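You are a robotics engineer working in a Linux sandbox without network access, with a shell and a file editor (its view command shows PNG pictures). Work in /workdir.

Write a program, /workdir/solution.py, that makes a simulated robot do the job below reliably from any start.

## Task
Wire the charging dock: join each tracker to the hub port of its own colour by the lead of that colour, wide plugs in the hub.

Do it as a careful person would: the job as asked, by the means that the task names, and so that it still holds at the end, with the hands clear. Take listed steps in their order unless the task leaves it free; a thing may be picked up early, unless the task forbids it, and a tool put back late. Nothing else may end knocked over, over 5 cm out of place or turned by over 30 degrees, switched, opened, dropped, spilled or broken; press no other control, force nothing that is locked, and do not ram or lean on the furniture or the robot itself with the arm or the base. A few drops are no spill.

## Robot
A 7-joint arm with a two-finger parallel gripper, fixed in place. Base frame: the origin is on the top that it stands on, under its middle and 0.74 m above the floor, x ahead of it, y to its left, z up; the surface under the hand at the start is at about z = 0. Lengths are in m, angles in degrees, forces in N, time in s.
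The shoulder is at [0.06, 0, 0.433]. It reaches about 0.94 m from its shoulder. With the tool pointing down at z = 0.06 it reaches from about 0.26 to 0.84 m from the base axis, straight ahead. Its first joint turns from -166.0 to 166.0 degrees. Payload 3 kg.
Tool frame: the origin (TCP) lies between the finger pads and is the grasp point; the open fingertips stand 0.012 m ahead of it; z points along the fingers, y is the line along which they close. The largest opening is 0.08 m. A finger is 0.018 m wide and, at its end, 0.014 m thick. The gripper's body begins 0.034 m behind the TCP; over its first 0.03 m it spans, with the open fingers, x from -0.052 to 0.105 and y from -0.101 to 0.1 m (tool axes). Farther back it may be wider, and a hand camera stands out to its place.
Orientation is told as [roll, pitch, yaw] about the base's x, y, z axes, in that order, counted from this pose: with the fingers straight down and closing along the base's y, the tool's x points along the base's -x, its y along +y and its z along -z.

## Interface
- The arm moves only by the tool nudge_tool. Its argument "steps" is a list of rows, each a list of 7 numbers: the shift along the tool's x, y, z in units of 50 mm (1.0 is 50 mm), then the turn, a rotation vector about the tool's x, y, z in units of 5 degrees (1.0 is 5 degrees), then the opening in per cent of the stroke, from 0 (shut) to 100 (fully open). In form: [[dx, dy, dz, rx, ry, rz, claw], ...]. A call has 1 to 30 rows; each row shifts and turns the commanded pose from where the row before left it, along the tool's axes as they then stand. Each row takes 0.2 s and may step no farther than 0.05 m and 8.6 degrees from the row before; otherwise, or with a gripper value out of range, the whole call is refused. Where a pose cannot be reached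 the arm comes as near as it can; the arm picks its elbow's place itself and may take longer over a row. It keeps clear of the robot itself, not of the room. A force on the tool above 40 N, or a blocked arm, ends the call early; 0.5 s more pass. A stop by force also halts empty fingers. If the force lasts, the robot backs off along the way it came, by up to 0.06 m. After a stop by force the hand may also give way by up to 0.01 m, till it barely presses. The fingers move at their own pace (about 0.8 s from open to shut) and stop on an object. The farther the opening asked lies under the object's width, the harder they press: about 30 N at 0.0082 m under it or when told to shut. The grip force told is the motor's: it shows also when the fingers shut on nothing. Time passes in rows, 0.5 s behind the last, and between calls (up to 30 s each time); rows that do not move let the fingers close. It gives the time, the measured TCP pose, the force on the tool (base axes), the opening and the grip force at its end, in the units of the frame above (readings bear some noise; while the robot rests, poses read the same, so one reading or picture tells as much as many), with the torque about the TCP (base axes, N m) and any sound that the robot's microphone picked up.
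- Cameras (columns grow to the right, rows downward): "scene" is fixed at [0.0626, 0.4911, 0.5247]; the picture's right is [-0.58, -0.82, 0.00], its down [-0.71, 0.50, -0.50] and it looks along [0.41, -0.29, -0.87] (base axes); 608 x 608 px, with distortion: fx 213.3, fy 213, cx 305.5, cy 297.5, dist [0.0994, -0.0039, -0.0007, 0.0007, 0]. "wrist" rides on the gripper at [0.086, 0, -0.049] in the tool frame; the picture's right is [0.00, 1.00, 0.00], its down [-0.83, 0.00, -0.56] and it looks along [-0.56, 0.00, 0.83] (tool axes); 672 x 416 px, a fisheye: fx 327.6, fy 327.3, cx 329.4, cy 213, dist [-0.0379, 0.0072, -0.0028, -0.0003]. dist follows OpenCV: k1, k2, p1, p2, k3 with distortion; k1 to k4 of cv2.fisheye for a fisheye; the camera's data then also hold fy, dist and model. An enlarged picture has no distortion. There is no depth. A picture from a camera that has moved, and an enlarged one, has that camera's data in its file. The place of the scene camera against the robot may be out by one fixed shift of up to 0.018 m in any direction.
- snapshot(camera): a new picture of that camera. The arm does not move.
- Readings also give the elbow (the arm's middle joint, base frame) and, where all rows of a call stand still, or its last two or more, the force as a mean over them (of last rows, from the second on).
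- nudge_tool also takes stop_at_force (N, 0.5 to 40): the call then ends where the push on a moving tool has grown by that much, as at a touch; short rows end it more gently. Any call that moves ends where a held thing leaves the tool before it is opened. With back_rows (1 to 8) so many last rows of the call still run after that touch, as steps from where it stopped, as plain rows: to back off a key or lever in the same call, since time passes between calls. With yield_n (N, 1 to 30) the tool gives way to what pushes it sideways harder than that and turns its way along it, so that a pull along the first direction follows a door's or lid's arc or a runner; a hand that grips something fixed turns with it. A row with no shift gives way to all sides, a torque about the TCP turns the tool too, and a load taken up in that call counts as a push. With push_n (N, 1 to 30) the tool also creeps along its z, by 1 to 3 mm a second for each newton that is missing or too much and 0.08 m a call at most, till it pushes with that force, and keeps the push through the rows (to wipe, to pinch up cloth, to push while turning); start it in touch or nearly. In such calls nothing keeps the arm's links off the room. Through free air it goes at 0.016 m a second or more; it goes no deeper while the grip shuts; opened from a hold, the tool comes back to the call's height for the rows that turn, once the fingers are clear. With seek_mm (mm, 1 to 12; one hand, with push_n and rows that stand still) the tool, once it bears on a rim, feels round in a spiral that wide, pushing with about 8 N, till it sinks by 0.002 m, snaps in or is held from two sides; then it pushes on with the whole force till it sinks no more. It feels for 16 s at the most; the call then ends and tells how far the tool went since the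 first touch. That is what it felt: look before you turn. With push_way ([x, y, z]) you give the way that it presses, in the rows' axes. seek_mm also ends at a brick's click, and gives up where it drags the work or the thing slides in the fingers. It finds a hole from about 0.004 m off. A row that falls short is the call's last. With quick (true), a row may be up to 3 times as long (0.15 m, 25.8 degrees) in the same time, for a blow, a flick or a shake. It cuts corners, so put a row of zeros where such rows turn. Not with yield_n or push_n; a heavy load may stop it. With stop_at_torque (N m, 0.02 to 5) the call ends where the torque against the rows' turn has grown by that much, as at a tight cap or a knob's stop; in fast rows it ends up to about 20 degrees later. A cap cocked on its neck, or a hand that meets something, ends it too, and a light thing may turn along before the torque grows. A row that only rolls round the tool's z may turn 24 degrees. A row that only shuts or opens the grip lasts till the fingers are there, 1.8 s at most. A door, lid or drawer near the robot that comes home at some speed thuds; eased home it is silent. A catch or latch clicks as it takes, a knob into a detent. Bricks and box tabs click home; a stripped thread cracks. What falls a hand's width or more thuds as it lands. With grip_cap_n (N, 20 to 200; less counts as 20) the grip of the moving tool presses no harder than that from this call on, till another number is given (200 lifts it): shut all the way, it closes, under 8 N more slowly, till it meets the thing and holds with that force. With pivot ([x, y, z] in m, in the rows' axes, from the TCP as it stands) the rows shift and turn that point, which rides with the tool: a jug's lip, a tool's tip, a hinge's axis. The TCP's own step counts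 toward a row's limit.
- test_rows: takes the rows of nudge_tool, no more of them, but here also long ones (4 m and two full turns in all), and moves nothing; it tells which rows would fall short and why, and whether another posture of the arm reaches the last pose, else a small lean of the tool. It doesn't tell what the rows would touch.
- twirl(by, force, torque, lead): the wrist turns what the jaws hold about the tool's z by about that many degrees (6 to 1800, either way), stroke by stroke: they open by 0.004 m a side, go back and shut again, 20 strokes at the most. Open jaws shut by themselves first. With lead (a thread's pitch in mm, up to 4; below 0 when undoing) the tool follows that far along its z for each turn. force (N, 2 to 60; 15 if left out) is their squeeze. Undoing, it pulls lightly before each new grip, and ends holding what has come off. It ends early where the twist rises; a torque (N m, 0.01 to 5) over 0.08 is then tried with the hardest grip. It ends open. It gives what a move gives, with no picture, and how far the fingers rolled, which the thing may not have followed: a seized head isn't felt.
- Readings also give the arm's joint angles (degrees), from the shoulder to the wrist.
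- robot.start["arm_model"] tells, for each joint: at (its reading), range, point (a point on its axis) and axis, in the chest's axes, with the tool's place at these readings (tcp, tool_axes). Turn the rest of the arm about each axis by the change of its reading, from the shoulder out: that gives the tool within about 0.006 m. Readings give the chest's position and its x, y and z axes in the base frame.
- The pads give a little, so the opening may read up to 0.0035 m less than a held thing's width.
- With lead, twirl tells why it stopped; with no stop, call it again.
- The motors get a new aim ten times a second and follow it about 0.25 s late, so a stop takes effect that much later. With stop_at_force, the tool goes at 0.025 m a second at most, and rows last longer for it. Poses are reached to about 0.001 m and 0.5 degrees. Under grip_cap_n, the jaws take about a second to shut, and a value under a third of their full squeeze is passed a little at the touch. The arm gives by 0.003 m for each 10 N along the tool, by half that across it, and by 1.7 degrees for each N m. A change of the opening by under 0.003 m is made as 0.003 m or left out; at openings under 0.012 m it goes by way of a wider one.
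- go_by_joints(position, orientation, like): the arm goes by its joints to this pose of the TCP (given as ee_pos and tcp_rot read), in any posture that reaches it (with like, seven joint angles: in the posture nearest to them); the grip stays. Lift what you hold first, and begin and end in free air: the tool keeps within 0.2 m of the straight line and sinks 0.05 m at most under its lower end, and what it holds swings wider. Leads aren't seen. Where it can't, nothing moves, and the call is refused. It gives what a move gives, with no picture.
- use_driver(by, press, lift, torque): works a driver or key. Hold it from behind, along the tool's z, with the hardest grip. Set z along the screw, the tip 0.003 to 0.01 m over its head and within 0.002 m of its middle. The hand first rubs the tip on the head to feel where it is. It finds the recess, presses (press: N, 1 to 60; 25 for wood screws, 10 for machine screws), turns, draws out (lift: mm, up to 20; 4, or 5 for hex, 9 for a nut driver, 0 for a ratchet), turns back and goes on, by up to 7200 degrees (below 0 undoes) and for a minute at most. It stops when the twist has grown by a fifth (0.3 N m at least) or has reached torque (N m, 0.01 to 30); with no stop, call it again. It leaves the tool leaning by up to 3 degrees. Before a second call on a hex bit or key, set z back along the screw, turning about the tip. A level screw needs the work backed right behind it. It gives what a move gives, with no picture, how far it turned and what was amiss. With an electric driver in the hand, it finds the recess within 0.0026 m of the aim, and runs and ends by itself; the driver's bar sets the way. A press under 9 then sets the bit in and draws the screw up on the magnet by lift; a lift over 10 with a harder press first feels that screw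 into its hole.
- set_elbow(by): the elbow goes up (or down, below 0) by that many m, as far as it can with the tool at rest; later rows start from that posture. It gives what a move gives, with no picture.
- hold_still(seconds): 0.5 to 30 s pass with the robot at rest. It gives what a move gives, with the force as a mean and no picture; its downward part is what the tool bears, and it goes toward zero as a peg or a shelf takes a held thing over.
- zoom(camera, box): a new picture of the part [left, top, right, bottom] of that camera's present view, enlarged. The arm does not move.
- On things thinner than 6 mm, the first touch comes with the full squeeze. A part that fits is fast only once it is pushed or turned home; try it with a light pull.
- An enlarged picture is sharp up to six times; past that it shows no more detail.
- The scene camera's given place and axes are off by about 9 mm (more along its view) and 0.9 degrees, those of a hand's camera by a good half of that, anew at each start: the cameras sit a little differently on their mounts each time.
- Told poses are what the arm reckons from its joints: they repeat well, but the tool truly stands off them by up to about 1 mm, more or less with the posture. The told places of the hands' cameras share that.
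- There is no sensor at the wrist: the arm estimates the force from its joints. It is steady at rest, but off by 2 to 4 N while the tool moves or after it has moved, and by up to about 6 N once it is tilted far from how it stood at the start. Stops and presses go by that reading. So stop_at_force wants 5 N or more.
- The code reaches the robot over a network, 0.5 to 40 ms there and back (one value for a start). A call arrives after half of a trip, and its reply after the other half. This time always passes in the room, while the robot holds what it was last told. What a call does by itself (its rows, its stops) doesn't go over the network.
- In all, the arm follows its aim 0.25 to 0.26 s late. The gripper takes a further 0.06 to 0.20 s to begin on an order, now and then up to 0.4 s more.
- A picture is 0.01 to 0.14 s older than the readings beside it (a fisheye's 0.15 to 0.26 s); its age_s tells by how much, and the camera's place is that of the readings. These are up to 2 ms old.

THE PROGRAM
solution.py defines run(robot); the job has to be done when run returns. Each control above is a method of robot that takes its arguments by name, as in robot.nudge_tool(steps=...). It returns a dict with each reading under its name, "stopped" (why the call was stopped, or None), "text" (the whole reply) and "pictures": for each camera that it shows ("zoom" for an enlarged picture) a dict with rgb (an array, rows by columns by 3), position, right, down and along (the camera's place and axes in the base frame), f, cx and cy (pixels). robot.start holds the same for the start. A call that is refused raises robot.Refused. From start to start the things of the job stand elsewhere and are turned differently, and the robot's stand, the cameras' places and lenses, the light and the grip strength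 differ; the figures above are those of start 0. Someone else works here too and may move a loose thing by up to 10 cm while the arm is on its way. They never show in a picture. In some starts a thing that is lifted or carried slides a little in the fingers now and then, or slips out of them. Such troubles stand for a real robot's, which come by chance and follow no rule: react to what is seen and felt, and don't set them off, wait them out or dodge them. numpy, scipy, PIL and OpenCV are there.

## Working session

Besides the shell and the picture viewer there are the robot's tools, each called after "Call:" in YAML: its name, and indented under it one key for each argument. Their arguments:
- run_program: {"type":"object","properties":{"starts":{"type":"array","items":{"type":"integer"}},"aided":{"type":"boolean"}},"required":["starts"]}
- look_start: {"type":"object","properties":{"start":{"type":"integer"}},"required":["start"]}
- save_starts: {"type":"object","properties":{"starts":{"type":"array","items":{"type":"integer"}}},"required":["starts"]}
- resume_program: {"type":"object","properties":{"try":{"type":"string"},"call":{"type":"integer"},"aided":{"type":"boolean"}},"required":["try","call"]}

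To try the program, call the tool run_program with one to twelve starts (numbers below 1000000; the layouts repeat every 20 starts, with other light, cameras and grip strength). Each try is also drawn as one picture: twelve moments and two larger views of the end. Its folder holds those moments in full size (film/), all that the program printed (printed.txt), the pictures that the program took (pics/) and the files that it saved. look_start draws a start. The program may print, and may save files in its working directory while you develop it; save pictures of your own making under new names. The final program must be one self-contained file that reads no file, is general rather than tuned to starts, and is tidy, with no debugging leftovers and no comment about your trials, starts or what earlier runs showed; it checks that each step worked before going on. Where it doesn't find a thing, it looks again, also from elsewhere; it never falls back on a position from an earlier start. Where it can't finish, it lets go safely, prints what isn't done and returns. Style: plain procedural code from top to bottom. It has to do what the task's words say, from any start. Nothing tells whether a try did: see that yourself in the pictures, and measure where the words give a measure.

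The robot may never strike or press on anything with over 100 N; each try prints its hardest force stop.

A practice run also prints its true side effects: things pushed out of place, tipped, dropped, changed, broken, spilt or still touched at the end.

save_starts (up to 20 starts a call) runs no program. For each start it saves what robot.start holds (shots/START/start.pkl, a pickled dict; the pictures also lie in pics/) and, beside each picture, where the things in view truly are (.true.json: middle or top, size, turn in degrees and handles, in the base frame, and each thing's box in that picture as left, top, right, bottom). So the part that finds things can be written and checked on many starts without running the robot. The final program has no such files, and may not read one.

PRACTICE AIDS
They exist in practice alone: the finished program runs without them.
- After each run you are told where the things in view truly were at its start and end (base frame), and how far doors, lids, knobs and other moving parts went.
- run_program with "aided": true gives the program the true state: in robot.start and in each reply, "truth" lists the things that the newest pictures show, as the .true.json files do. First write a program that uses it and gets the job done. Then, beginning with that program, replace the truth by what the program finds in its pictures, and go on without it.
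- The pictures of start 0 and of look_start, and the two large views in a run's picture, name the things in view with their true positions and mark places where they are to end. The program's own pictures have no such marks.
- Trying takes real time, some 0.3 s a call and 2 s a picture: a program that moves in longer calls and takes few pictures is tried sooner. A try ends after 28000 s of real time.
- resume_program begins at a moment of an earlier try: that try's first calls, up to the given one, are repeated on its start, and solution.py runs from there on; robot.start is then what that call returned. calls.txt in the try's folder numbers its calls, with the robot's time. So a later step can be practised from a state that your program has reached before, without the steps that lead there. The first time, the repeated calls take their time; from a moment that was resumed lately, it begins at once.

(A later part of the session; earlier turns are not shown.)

View /tmp/m1.png

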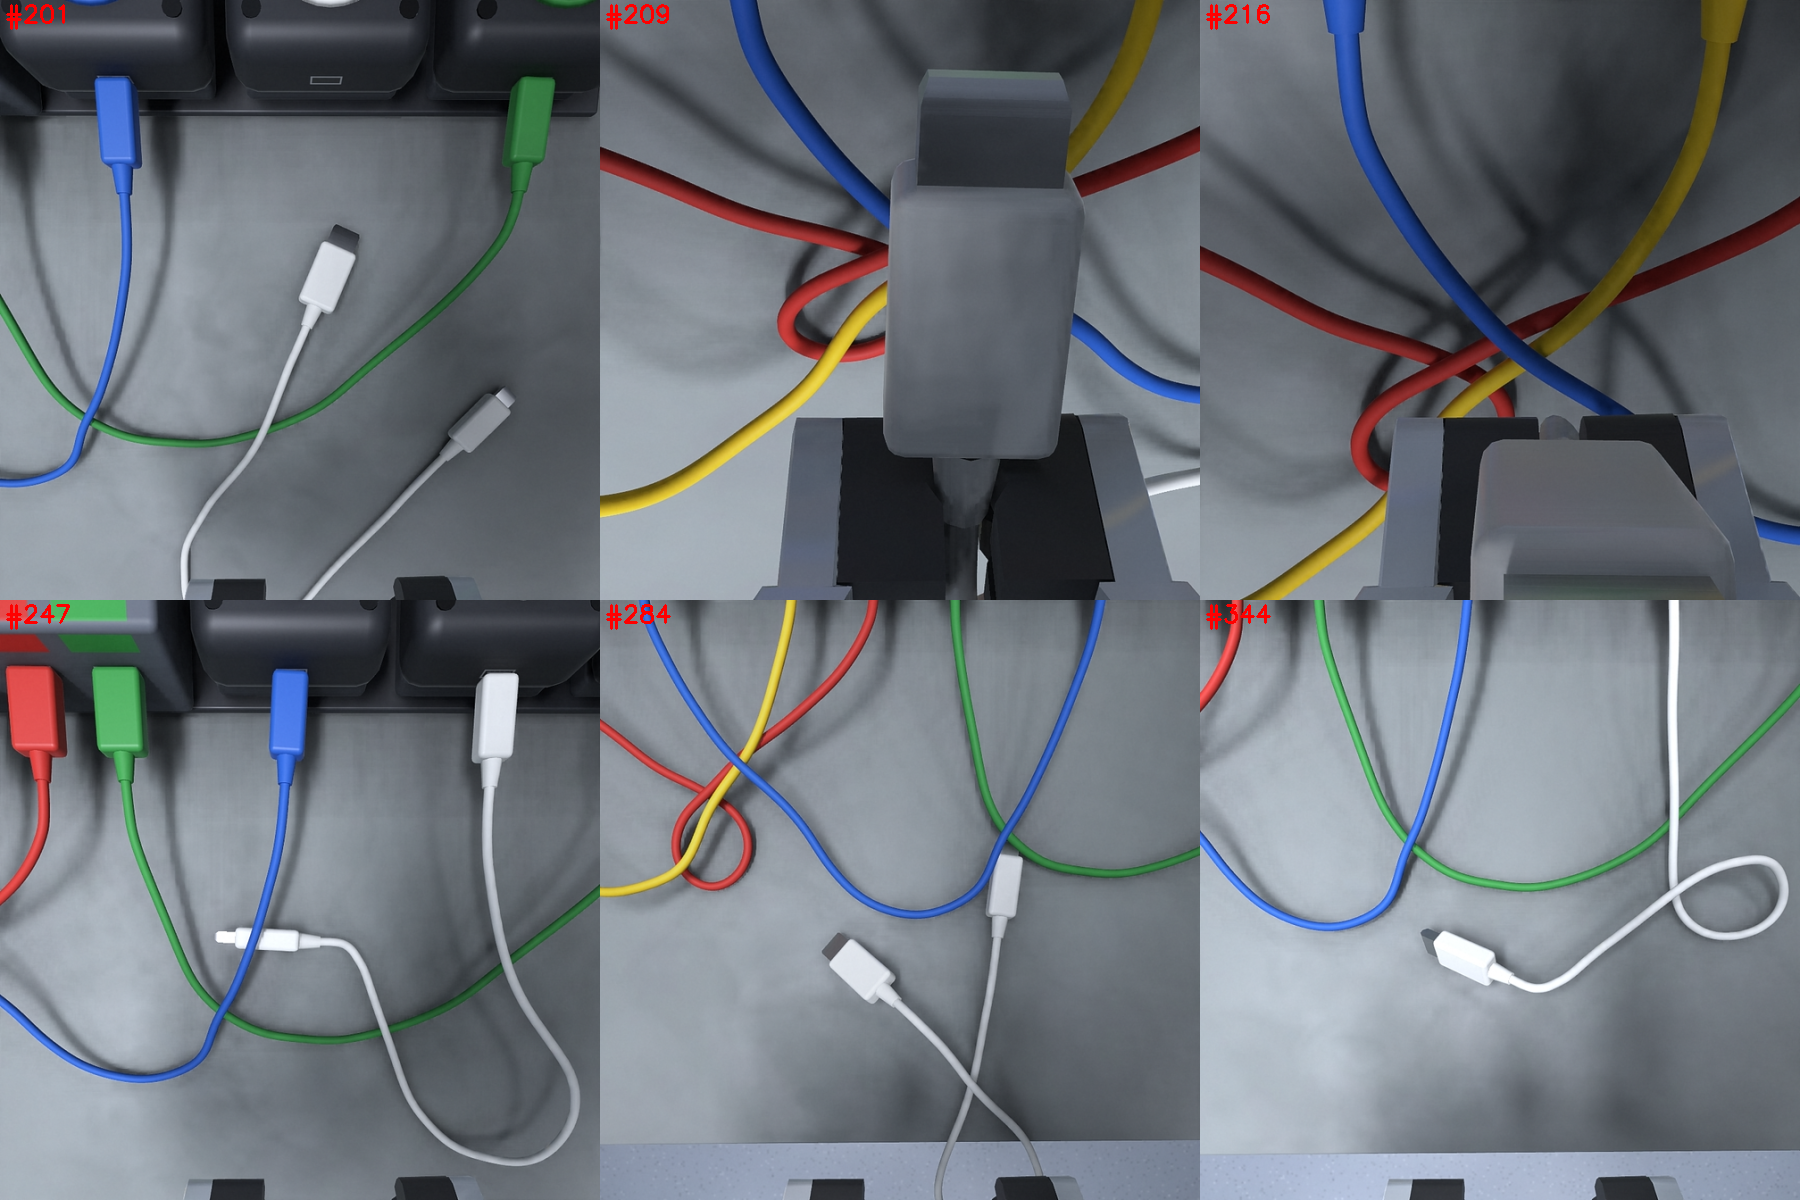

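View /tmp/m2.png

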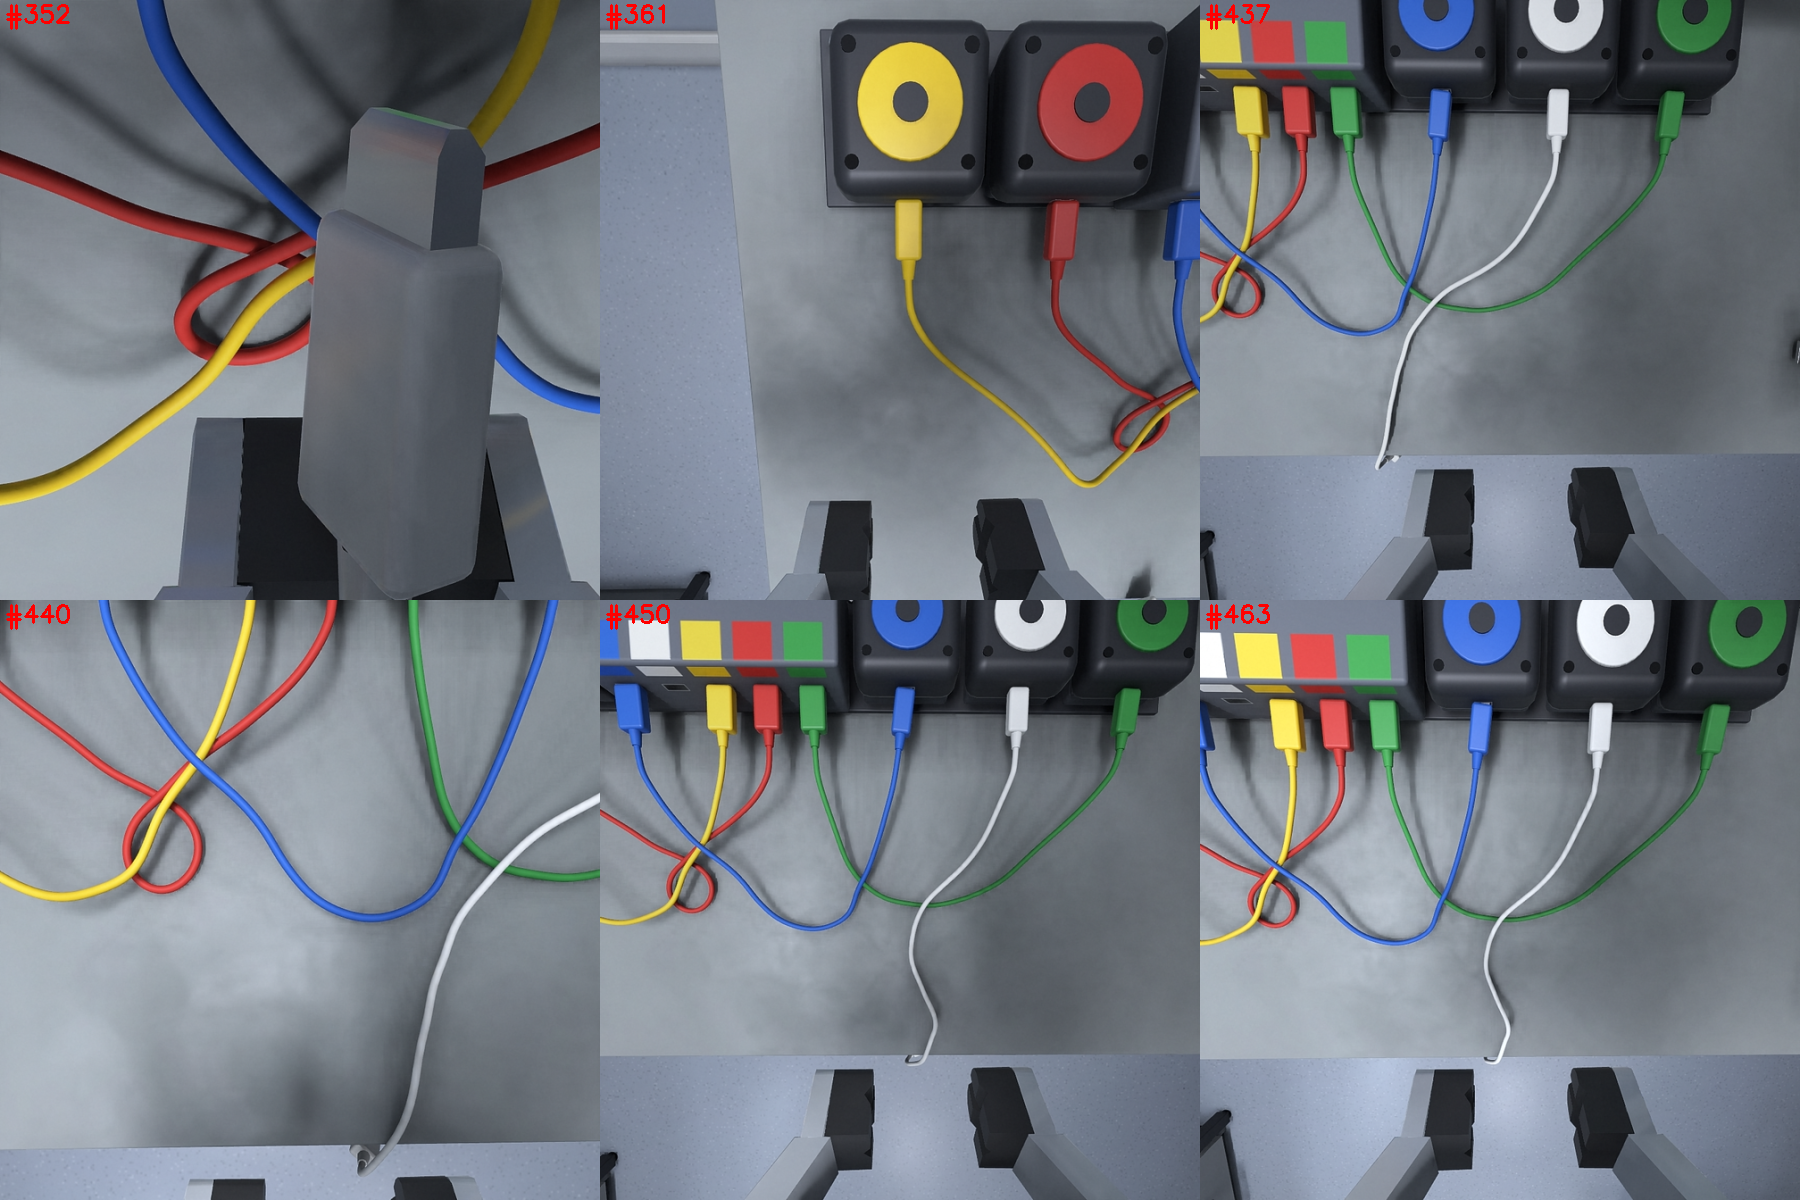

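```bash
cd /workdir; cat dev/load.py dev/rp.py dev/ih3.py | cut -c1-220; ls runs/034_start193 runs/034_start193/pics | head -20
```

```text
import pickle, glob, cv2, numpy as np
def load(run):
    L=[]; f=open(run+'/log.pkl','rb')
    while True:
        try: L.append(pickle.load(f))
        except EOFError: break
    files=sorted(x for x in glob.glob(run+'/pics/*.png') if not x.split('/')[-1].startswith('000'))
    k=0
    for n,kw,r in L[1:]:
        for c,p in r.get('pictures',{}).items():
            if k<len(files): p['file']=files[k]
            k+=1
    return L
def pics(L):
    out=[]
    for n,kw,r in L[1:]:
        for c,p in r.get('pictures',{}).items():
            if 'file' in p: out.append(p)
    return out
def rgb(p):
    return dict(p,rgb=cv2.imread(p['file'])[:,:,::-1].copy())
def src(*names):
    return ''.join(open('src/'+n).read() for n in names)
"""Replay the grip planning on a real run's pictures: rp.py RUN call...  (call = the zoom before '=====')"""
import sys,re,glob; sys.path.insert(0,'dev')
from load import *
np.set_printoptions(suppress=True,linewidth=200,legacy='1.25')
exec(''.join(open(f).read() for f in sorted(glob.glob('src/[a-z]_*.py'))))
PORTS={('green','wide'):-0.058,('red','wide'):-0.029,('yellow','wide'):0,('white','wide'):0.029,('blue','wide'):0.058,('green','narrow'):-0.262,('white','narrow'):-0.19,('blue','narrow'):-0.118,('red','narrow'):0.118,('y
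in_reach=lambda *a:True
def setup(run):
    L=load(run); names={}; n=0
    for l in open(run+'/trace.txt'):
        m=re.match(r'\s+#(\d+)',l)
        if m: n=int(m[1])
        if l.startswith('=====') and 'proud' not in l: names[n]=tuple(l.split()[1:3])
        if l.startswith('calibration'): g=re.findall(r'\[(.*?)\]',l); mount=np.array(g[0].split(),float)/1000; o=np.array(g[1].split(),float)/1000
    return L,names,mount,np.r_[o[:2],0],spin(UP*o[3])
def view_at(S,n):
    L,names,mount,o,F=S; i=n
    while 'ee_pos' not in L[i][2]: i-=1
    arm=dict(origin=o,frame=F,mount=mount,popped=False,snapped=False,opening=.02); note(arm,L[i][2])
    v=make_view(rgb(list(L[n][2]['pictures'].values())[0]),mount)
    return arm,dict(v,centre=(v['centre']-o)@F,axes=F.T@v['axes'],tool=arm['pos'],tool_axes=arm['axes'])
def truth_at(S,n):
    T={}
    for f,kw,r in S[0][:n+1]:
        for t in r.get('truth',[]): T[t['name']]=t
    return {(k.split()[1],k.split()[0]):((np.array(t['centre'])-S[3])@S[4],np.radians(t['yaw']+90),t['tilt']) for k,t in T.items() if k.endswith('plug')}
def bench_at(S,n):
    T=truth_at(S,n); seated={k for k,t in T.items() if t[0][2]>.025 and t[0][1]<.022}
    return dict(waiting=None,curl=1,ports=PORTS,seated=seated,proud=set(),tries=dict.fromkeys(PORTS,1),missed={k:[] for k in PORTS},map={c:np.zeros(MAP_SHAPE,np.float32) for c in COLOURS},
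        plugs=[dict(colour=k[0],kind=k[1],pose=np.r_[t[0][:2],LYING_Z,t[1],0],score=1,wideness=.3 if k[1]=='wide' else -.3,**{'on edge':False}) for k,t in T.items() if k not in seated])
if __name__=='__main__':
    ims=[]
    for a in sys.argv[1:]:
        if a.startswith('runs'): S=setup(a); continue
        n=int(a); arm,view=view_at(S,n); bench=bench_at(S,n); ev=bench_evidence(view); c,k=S[1][n]
        for cc in COLOURS:
            if missing(bench,cc): update_plugs(bench,view,ev,cc)
        plug=[p for p in bench['plugs'] if (p['colour'],p['kind'])==(c,k)][0]
        keep={}; _c=clutter_round
        def clutter_round(*a): keep['c']=_c(*a); keep['cord']=a[-1]; return keep['c']
        print(n,c,k,end=' '); g=plan_grip(arm,bench,plug,view,ev); clutter_round=_c; low,w,air=keep['c'][:3]
        im=view['rgb'][:,:,::-1].copy()
        def dots(P,col,r=1):
            for p in project(view,P): cv2.circle(im,tuple(np.clip(p,-999,9999).astype(int).tolist()),r,col,-1)
        for wt,col in ((LOOSE,(255,255,0)),(THICK,(0,128,255)),(TIED,(255,0,255))): dots(lying(low[w==wt]),col,2)
        dots(hanging(air),(0,0,0),1); dots(keep['cord'],(0,255,255),2)
        if g:
            for t,col in ((g['tip']+g['run-in'],(255,255,255)),(g['tip'],(0,0,255))):
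                for s in (-1,1):
                    Q=np.array([(x,s*(g['opening']/2+y),0) for x,y in ((-.009,0),(.009,0),(.009,.014),(-.009,.014))])@g['axes'].T+t
                    cv2.polylines(im,[project(view,Q).astype(np.int32)],True,col,2)
        cv2.putText(im,'#%d %s %s'%(n,c,k),(5,26),0,0.9,(0,0,255),2); ims.append(cv2.resize(im,(560,560),interpolation=cv2.INTER_AREA))
    c=min(3,len(ims))
    while len(ims)%c: ims.append(0*ims[0])
    cv2.imwrite('/tmp/m.png',np.vstack([np.hstack(ims[i:i+c]) for i in range(0,len(ims),c)]))
import sys,pickle,glob; import numpy as np
exec(''.join(open(f).read() for f in sorted(glob.glob('src/[a-z]_*.py'))))
np.set_printoptions(suppress=True,linewidth=220,precision=1)
D=pickle.load(open('/tmp/ih.pkl','rb')); gaps=(0.002,0.001,0.0005,0.0003); R=[]
tip=lambda p,k:(p[:3]+TIP[k]*plug_frames(p)[0])*1000
for d in D:
    k=d['port'][1]; white=d['port'][0]=='white'; o=plug_outline(*BODY[k],0.0004*(d['width']>0.009)); v,e=d['view'],d['ev']
    s0,p0=fit_plug(v,e,o,d['exp'],level_play(0.0015,0.005,0.05),gaps,0.002,white)
    s1,p1=fit_plug(v,e,o,p0,np.diag([0.001,0.004,0.004,0.04,0.15]),gaps,0.004,white)
    arm_=0.016 if d['hold']=='collar' else -d['place']
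    s2,p2=fit_plug(v,e,o,p0,np.vstack([level_play(0.001,0.002,0.04),[0,0,0.12*arm_,0,0.12]]),gaps,0.004,white)
    s3,p3=fit_plug(v,e,o,p0,np.vstack([level_play(0.001,0.002,0.04),[0,0,0.12*arm_,0,0.12],[0,-0.0008,0.001,0,0]]),gaps,0.01,white)
    t=tip(d['true'],k); E=[tip(p,k)-t for p in (p0,p1,p2,p3)]
    R.append((white,d['hold']=='collar',k=='wide',d['att'],np.degrees(d['true'][4]),s0,s1,s2,s3,*[x[2] for x in E],E[0][0],E[0][1],E[2][1],np.degrees(p2[4])))
    if abs(np.degrees(d['true'][4]))>2.5 or abs(E[0][2])>1.5 or abs(E[2][2])>2: print(d['run'],d['n'],d['port'],d['hold'],d['att'],'pitch %.0f est %.0f %.0f %.0f'%tuple(np.degrees([d['true'][4],p1[4],p2[4],p3[4]])),'s %.
R=np.array(R,float); pickle.dump(R,open('/tmp/R.pkl','wb'))
for name,m in (('all',R[:,0]>-1),('white',R[:,0]==1),('col body',(R[:,0]==0)&(R[:,1]==0)),('col collar',(R[:,0]==0)&(R[:,1]==1)),('wide',R[:,2]==1),('narrow',R[:,2]==0)):
    print(name,m.sum(),'dz med',np.median(R[m,9:13],0),'sd',R[m,9:13].std(0),'x,y0,y2',np.median(R[m,13:16],0),R[m,13:16].std(0))
runs/034_start193:
calls.txt
film
film.png
log.pkl
pics
printed.txt
solution.py
trace.txt

runs/034_start193/pics:
000_scene.json
000_scene.png
000_wrist.json
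000_wrist.png
002_wrist.json
002_wrist.png
005_zoom.json
005_zoom.png
007_zoom.json
```

```bash
cd /workdir; ls; wc -l src/*.py; cat dev/mk.sh; cat src/a_base.py src/b_arm.py
```

```text
MUJOCO_LOG.TXT
__pycache__
dev
pics
runs
shots
solution.py
src
start0
  155 src/a_base.py
  118 src/b_arm.py
  228 src/c_dock.py
  216 src/d_plugs.py
  249 src/e_bench.py
  252 src/f_grip.py
  465 src/g_run.py
 1683 total
#!/bin/bash
cd /workdir; cat src/[a-z]_*.py "$@" dev/harness.py > solution.py; python3 -m py_compile solution.py && wc -l solution.py
"""Wire the charging dock: each lead joins the hub port and the tracker of its colour."""
import functools
import itertools

import cv2
import numpy as np
from scipy import ndimage
from scipy.optimize import least_squares, linear_sum_assignment
from scipy.spatial.transform import Rotation

UP = np.array([0.0, 0.0, 1.0])
COLOURS = ("red", "yellow", "green", "blue", "white")
HUES = {"red": 3.0, "yellow": 52.0, "green": 125.0, "blue": 217.0}

# The dock's build, in its own frame: x along it, y out of the ports' face, z up from the bench.
HUB_PITCH = 0.029
HUB_TOP = 0.0562
LABEL_WIDTH = 0.0222
TOP_LABEL_Y = (-0.0019, -0.0226)
FRONT_LABEL_Z = (0.0448, 0.0532)
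PORT_Z = 0.034
RIMS = {"wide": (0.0139, 0.0063), "narrow": (0.0097, 0.0043)}
FIRST_TRACKER, TRACKER_PITCH = 0.118, 0.072

# The plugs' build: the body's width and thickness, the tip's lead on the body's middle, and where that middle rests.
BODY = {"wide": (0.0158, 0.009), "narrow": (0.0118, 0.009), "on edge": (0.009, 0.013)}
TIP = {"wide": 0.0225, "narrow": 0.020}
SHOULDER = -0.013
COLLAR_HOLD = SHOULDER - 0.0106
COLLAR_END = -0.0225
LYING_Z = 0.0045
SEATED_Y = 0.0147
CORD_LENGTH, CORD_STEP = 0.34, 0.004

# Held by more cord than this, a plug can only be dragged.
STIFF_CORD = 0.065

# Once the dock is measured, all places are told in its frame. WAY leads into the ports.
WAY = np.array([0.0, -1.0, 0.0])
WAY_YAW = -np.pi / 2
NOSE_UP = np.cross(WAY, UP)
CARRY_Z = 0.09
MAP_CORNER, MAP_CELL, MAP_SHAPE = np.array([-0.42, 0.0]), 0.001, (300, 840)

# How much it matters to catch a bit of a loose cord, of a plug, or of a cord that is plugged in.
LOOSE, THICK, TIED = 0.24, 0.48, 0.6
MOST_TRIES, MOST_RESEATS, MOST_STEPS = 30, 9, 120

# The robot's build: the corner of the plate that it stands on, and its hand in the tool frame.
PLATE_CORNER = np.array([0.156, 0.221, 0.101])
FINGERTIP = 0.012
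CAMERA_AT = np.array([0.0855, 0.0, -0.0495])
FINGER_THICKNESS = 0.014
TOOL_DOWN = np.diag([-1.0, 1.0, -1.0])


def unit(v):
    return v / (np.linalg.norm(v, axis=-1, keepdims=True) + 1e-12)


def spin(rotvec):
    return Rotation.from_rotvec(rotvec).as_matrix()


def heading(angle):
    return np.array([np.cos(angle), np.sin(angle), 0.0])


def angle_between(a, b):
    return np.degrees(np.linalg.norm(Rotation.from_matrix(a.T @ b).as_rotvec()))


# ---------------------------------------------------------------- cameras

def make_view(picture, mount=None):
    """A picture with its camera; mount holds the shift, turn and focal error found by calibration."""
    view = dict(picture)
    view["told_axes"] = Rotation.from_matrix(np.array([picture[k] for k in ("right", "down", "along")]).T).as_matrix()
    return mounted(view, np.zeros(7) if mount is None else mount)


def mounted(view, mount):
    told = view["told_axes"]
    return dict(view, axes=told @ spin(mount[3:6]), centre=view["position"] + told @ mount[:3],
                focal=view["f"] * (1 + mount[6]))


def lens_radius(view, tangent):
    """Distance from the picture's middle, in focal lengths, of a ray that has this tangent."""
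    k = view.get("dist")
    if k is None:
        return tangent
    if view["model"] == "fisheye":
        a = np.arctan(tangent)
        return a * np.polyval([k[3], k[2], k[1], k[0], 1.0], a * a)
    return tangent * np.polyval([k[1], k[0], 1.0], tangent * tangent)


def project(view, points):
    q = (points - view["centre"]) @ view["axes"]
    xy = q[..., :2] / np.maximum(q[..., 2:], 1e-3)
    if view.get("dist") is not None:
        r = np.linalg.norm(xy, axis=-1, keepdims=True) + 1e-9
        xy = xy * lens_radius(view, r) / r
    return xy * view["focal"] + [view["cx"], view["cy"]]


def rays(view, pixels):
    xy = (np.asarray(pixels, float) - [view["cx"], view["cy"]]) / view["focal"]
    if view.get("dist") is not None:
        tangents = np.tan(np.linspace(0, 1.3 if view["model"] == "fisheye" else 1.15, 400))
        r = np.linalg.norm(xy, axis=-1, keepdims=True) + 1e-9
        xy = xy * np.interp(r, lens_radius(view, tangents), tangents) / r
    return np.concatenate([xy, np.ones_like(xy[..., :1])], -1) @ view["axes"].T


def on_level(view, pixels, z):
    d = rays(view, pixels)
    return view["centre"] + d * (z - view["centre"][2]) / np.minimum(d[..., 2:], -1e-3)


def in_picture(view, pixels, margin=4):
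    rows, columns = view["rgb"].shape[:2]
    return (pixels.min(-1) > margin) & (pixels[..., 0] < columns - margin) & (pixels[..., 1] < rows - margin)


def sample(image, pixels):
    """The picture's values at pixels of any shape (..., 2)."""
    flat = pixels.reshape(-1, 2).astype(np.float32)
    padded = np.resize(flat, (len(flat) // 1024 + 1, 1024, 2))
    values = cv2.remap(image, padded[..., 0], padded[..., 1], cv2.INTER_LINEAR, borderMode=cv2.BORDER_REPLICATE)
    return values.reshape(-1, *image.shape[2:])[:len(flat)].reshape(pixels.shape[:-1] + image.shape[2:])


def balanced(rgb):
    """The picture without its colour cast, as floats. What was burnt out stays white."""
    image = rgb.astype(np.float32)
    some = image[::6, ::6].reshape(-1, 3)
    top = some.max(1)
    grey = some[(top > 50) & (top < 250) & (some.min(1) > 0.65 * top)]
    if len(grey) > 50:
        cast = np.median(grey / grey.mean(1, keepdims=True), axis=0)
        image = np.minimum(image * (cast.max() / cast), 255)
    return image


def hue_and_strength(image):
    """The hue and saturation of a balanced picture. Yellow pales where red and green are both burnt out, so there it counts double."""
    hue, strength, value = cv2.split(cv2.cvtColor(image, cv2.COLOR_RGB2HSV))
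    burnt = np.clip((image[..., :2].min(-1) - 240) / 12, 0, 1)
    return hue, np.maximum(strength, np.minimum(strength * (1 + burnt), 0.45)) * np.clip(value / 40, 0, 1)


def near_hue(hue, colour):
    return np.abs((hue - HUES[colour] + 180) % 360 - 180) < 24


# ---------------------------------------------------------------- the arm

def tool_axes(way, tilt, roll=0.0):
    """Fingers leaning by tilt degrees from straight down toward the level direction way, camera ahead, rolled about way."""
    t = np.radians(tilt)
    x, z = way * np.cos(t) + UP * np.sin(t), way * np.sin(t) - UP * np.cos(t)
    return spin(way * np.radians(roll)) @ np.array([x, np.cross(z, x), z]).T


def bearing(axes):
    """How far the hand is turned from facing along WAY. The wrist's end stops lie near half a turn."""
    return np.arctan2(axes[0, 0], -axes[1, 0])


def tcp_of(tip, axes):
    """The TCP's place with the fingertips' middle at tip."""
    return tip - FINGERTIP * axes[:, 2]


def note(arm, reply):
    """Keep the readings of a reply, in the frame that the arm works in."""
    arm["reply"] = reply
    arm["pos"] = (np.array(reply["ee_pos"], float) - arm["origin"]) @ arm["frame"]
    arm["axes"] = arm["frame"].T @ Rotation.from_euler("xyz", reply["tcp_rot"], degrees=True).as_matrix() @ TOOL_DOWN
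    arm["width"] = reply["gripper_width"]
    arm["popped"] |= "pop" in str(reply.get("heard", ""))
    arm["snapped"] |= "snap" in str(reply.get("heard", ""))
    if reply["stopped"] or "aim" not in arm:
        arm["aim"], arm["aim_axes"] = arm["pos"], arm["axes"]
    return reply


def work_from(arm, origin, frame):
    """Leave the base frame for one with this origin and these axes."""
    arm["aim"], arm["aim_axes"] = (arm["aim"] - origin) @ frame, frame.T @ arm["aim_axes"]
    arm["origin"], arm["frame"] = origin, frame
    note(arm, arm["reply"])


def leg(pos=None, axes=None, opening=None, step=0.045, rows=1):
    """One stretch of a move; what is left out stays as it is."""
    return pos, axes, opening, step, rows


def rows_of(arm, legs, most_turn):
    """The rows that run these legs, and the commanded pose and opening after each."""
    rows, aims = [], []
    pos, axes, opening = arm["aim"], arm["aim_axes"], arm["opening"]
    for to, to_axes, to_opening, step, least in legs:
        to, to_axes = pos if to is None else to, axes if to_axes is None else to_axes
        opening = opening if to_opening is None else to_opening
        halfway = [((pos + to) / 2, tool_axes(WAY, 14))] if abs(bearing(to_axes) - bearing(axes)) > 3 else []
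        for end, end_axes in halfway + [(to, to_axes)]:
            turn = Rotation.from_matrix(axes.T @ end_axes).as_rotvec()
            count = int(np.ceil(max(least, np.linalg.norm(end - pos) / step, np.degrees(np.linalg.norm(turn)) / most_turn)))
            shift = (end - pos) / count
            for _ in range(count):
                rows.append(np.r_[axes.T @ shift / 0.05, np.degrees(turn) / count / 5, opening / 0.0008].tolist())
                pos, axes = pos + shift, axes @ spin(turn / count)
                aims.append((pos, axes, opening))
    return rows, aims


def in_reach(arm, *poses):
    """Whether the arm could pass through these poses in turn."""
    if any(abs(bearing(axes)) > 2.8 for _, axes in poses):
        return False
    rows, _ = rows_of(arm, [leg(pos, axes, step=1.0) for pos, axes in poses], 60)
    return "every row is in reach" in arm["robot"].test_rows(steps=rows)["text"]


def move(arm, *legs, **options):
    """Run the legs, in as few calls as may be. False where the arm was stopped."""
    rows, aims = rows_of(arm, legs, 8.3)
    for first in range(0, len(rows), 30):
        arm["aim"], arm["aim_axes"], arm["opening"] = aims[min(first + 30, len(rows)) - 1]
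        if note(arm, arm["robot"].nudge_tool(steps=rows[first:first + 30], **options))["stopped"]:
            return False
    return True


def fly(arm, *legs):
    """A move that ends in free air, where the measured pose has to agree with the commanded one."""
    done = move(arm, *legs)
    arrived = np.linalg.norm(arm["pos"] - arm["aim"]) < 0.004 and angle_between(arm["axes"], arm["aim_axes"]) < 2.5
    share = 0.6 if arrived else 1.0
    arm["aim"] = arm["aim"] + share * (arm["pos"] - arm["aim"])
    arm["aim_axes"] = arm["aim_axes"] @ spin(share * Rotation.from_matrix(arm["aim_axes"].T @ arm["axes"]).as_rotvec())
    return done and arrived


def above(pos, z=CARRY_Z):
    return np.array([pos[0], pos[1], z])


def rise(arm):
    """The legs, if any, that bring the hand straight up to where it may travel."""
    return [leg(above(arm["aim"]), step=0.025)] if arm["aim"][2] < CARRY_Z - 0.01 else []


def look(arm, size=None, middle=(330, 208)):
    """A picture from the hand: the whole of it, or a square of that size enlarged."""
    if size is None:
        picture = arm["robot"].snapshot(camera="wrist")["pictures"]["wrist"]
    else:
        left, top = int(np.clip(middle[0] - size / 2, 0, 672 - size)), int(np.clip(middle[1] - size / 2, 0, 416 - size))
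        picture = arm["robot"].zoom(camera="wrist", box=[left, top, left + size, top + size])["pictures"]["zoom"]
    view = make_view(picture, arm["mount"])
    return dict(view, centre=(view["centre"] - arm["origin"]) @ arm["frame"], axes=arm["frame"].T @ view["axes"],
                tool=arm["pos"], tool_axes=arm["axes"])


def camera_to(arm, place, way, tilt):
    """Bring the hand's camera to that place and let the arm come to rest."""
    axes = tool_axes(way, tilt)
    return fly(arm, *rise(arm), leg(place - axes @ CAMERA_AT, axes), leg())
```

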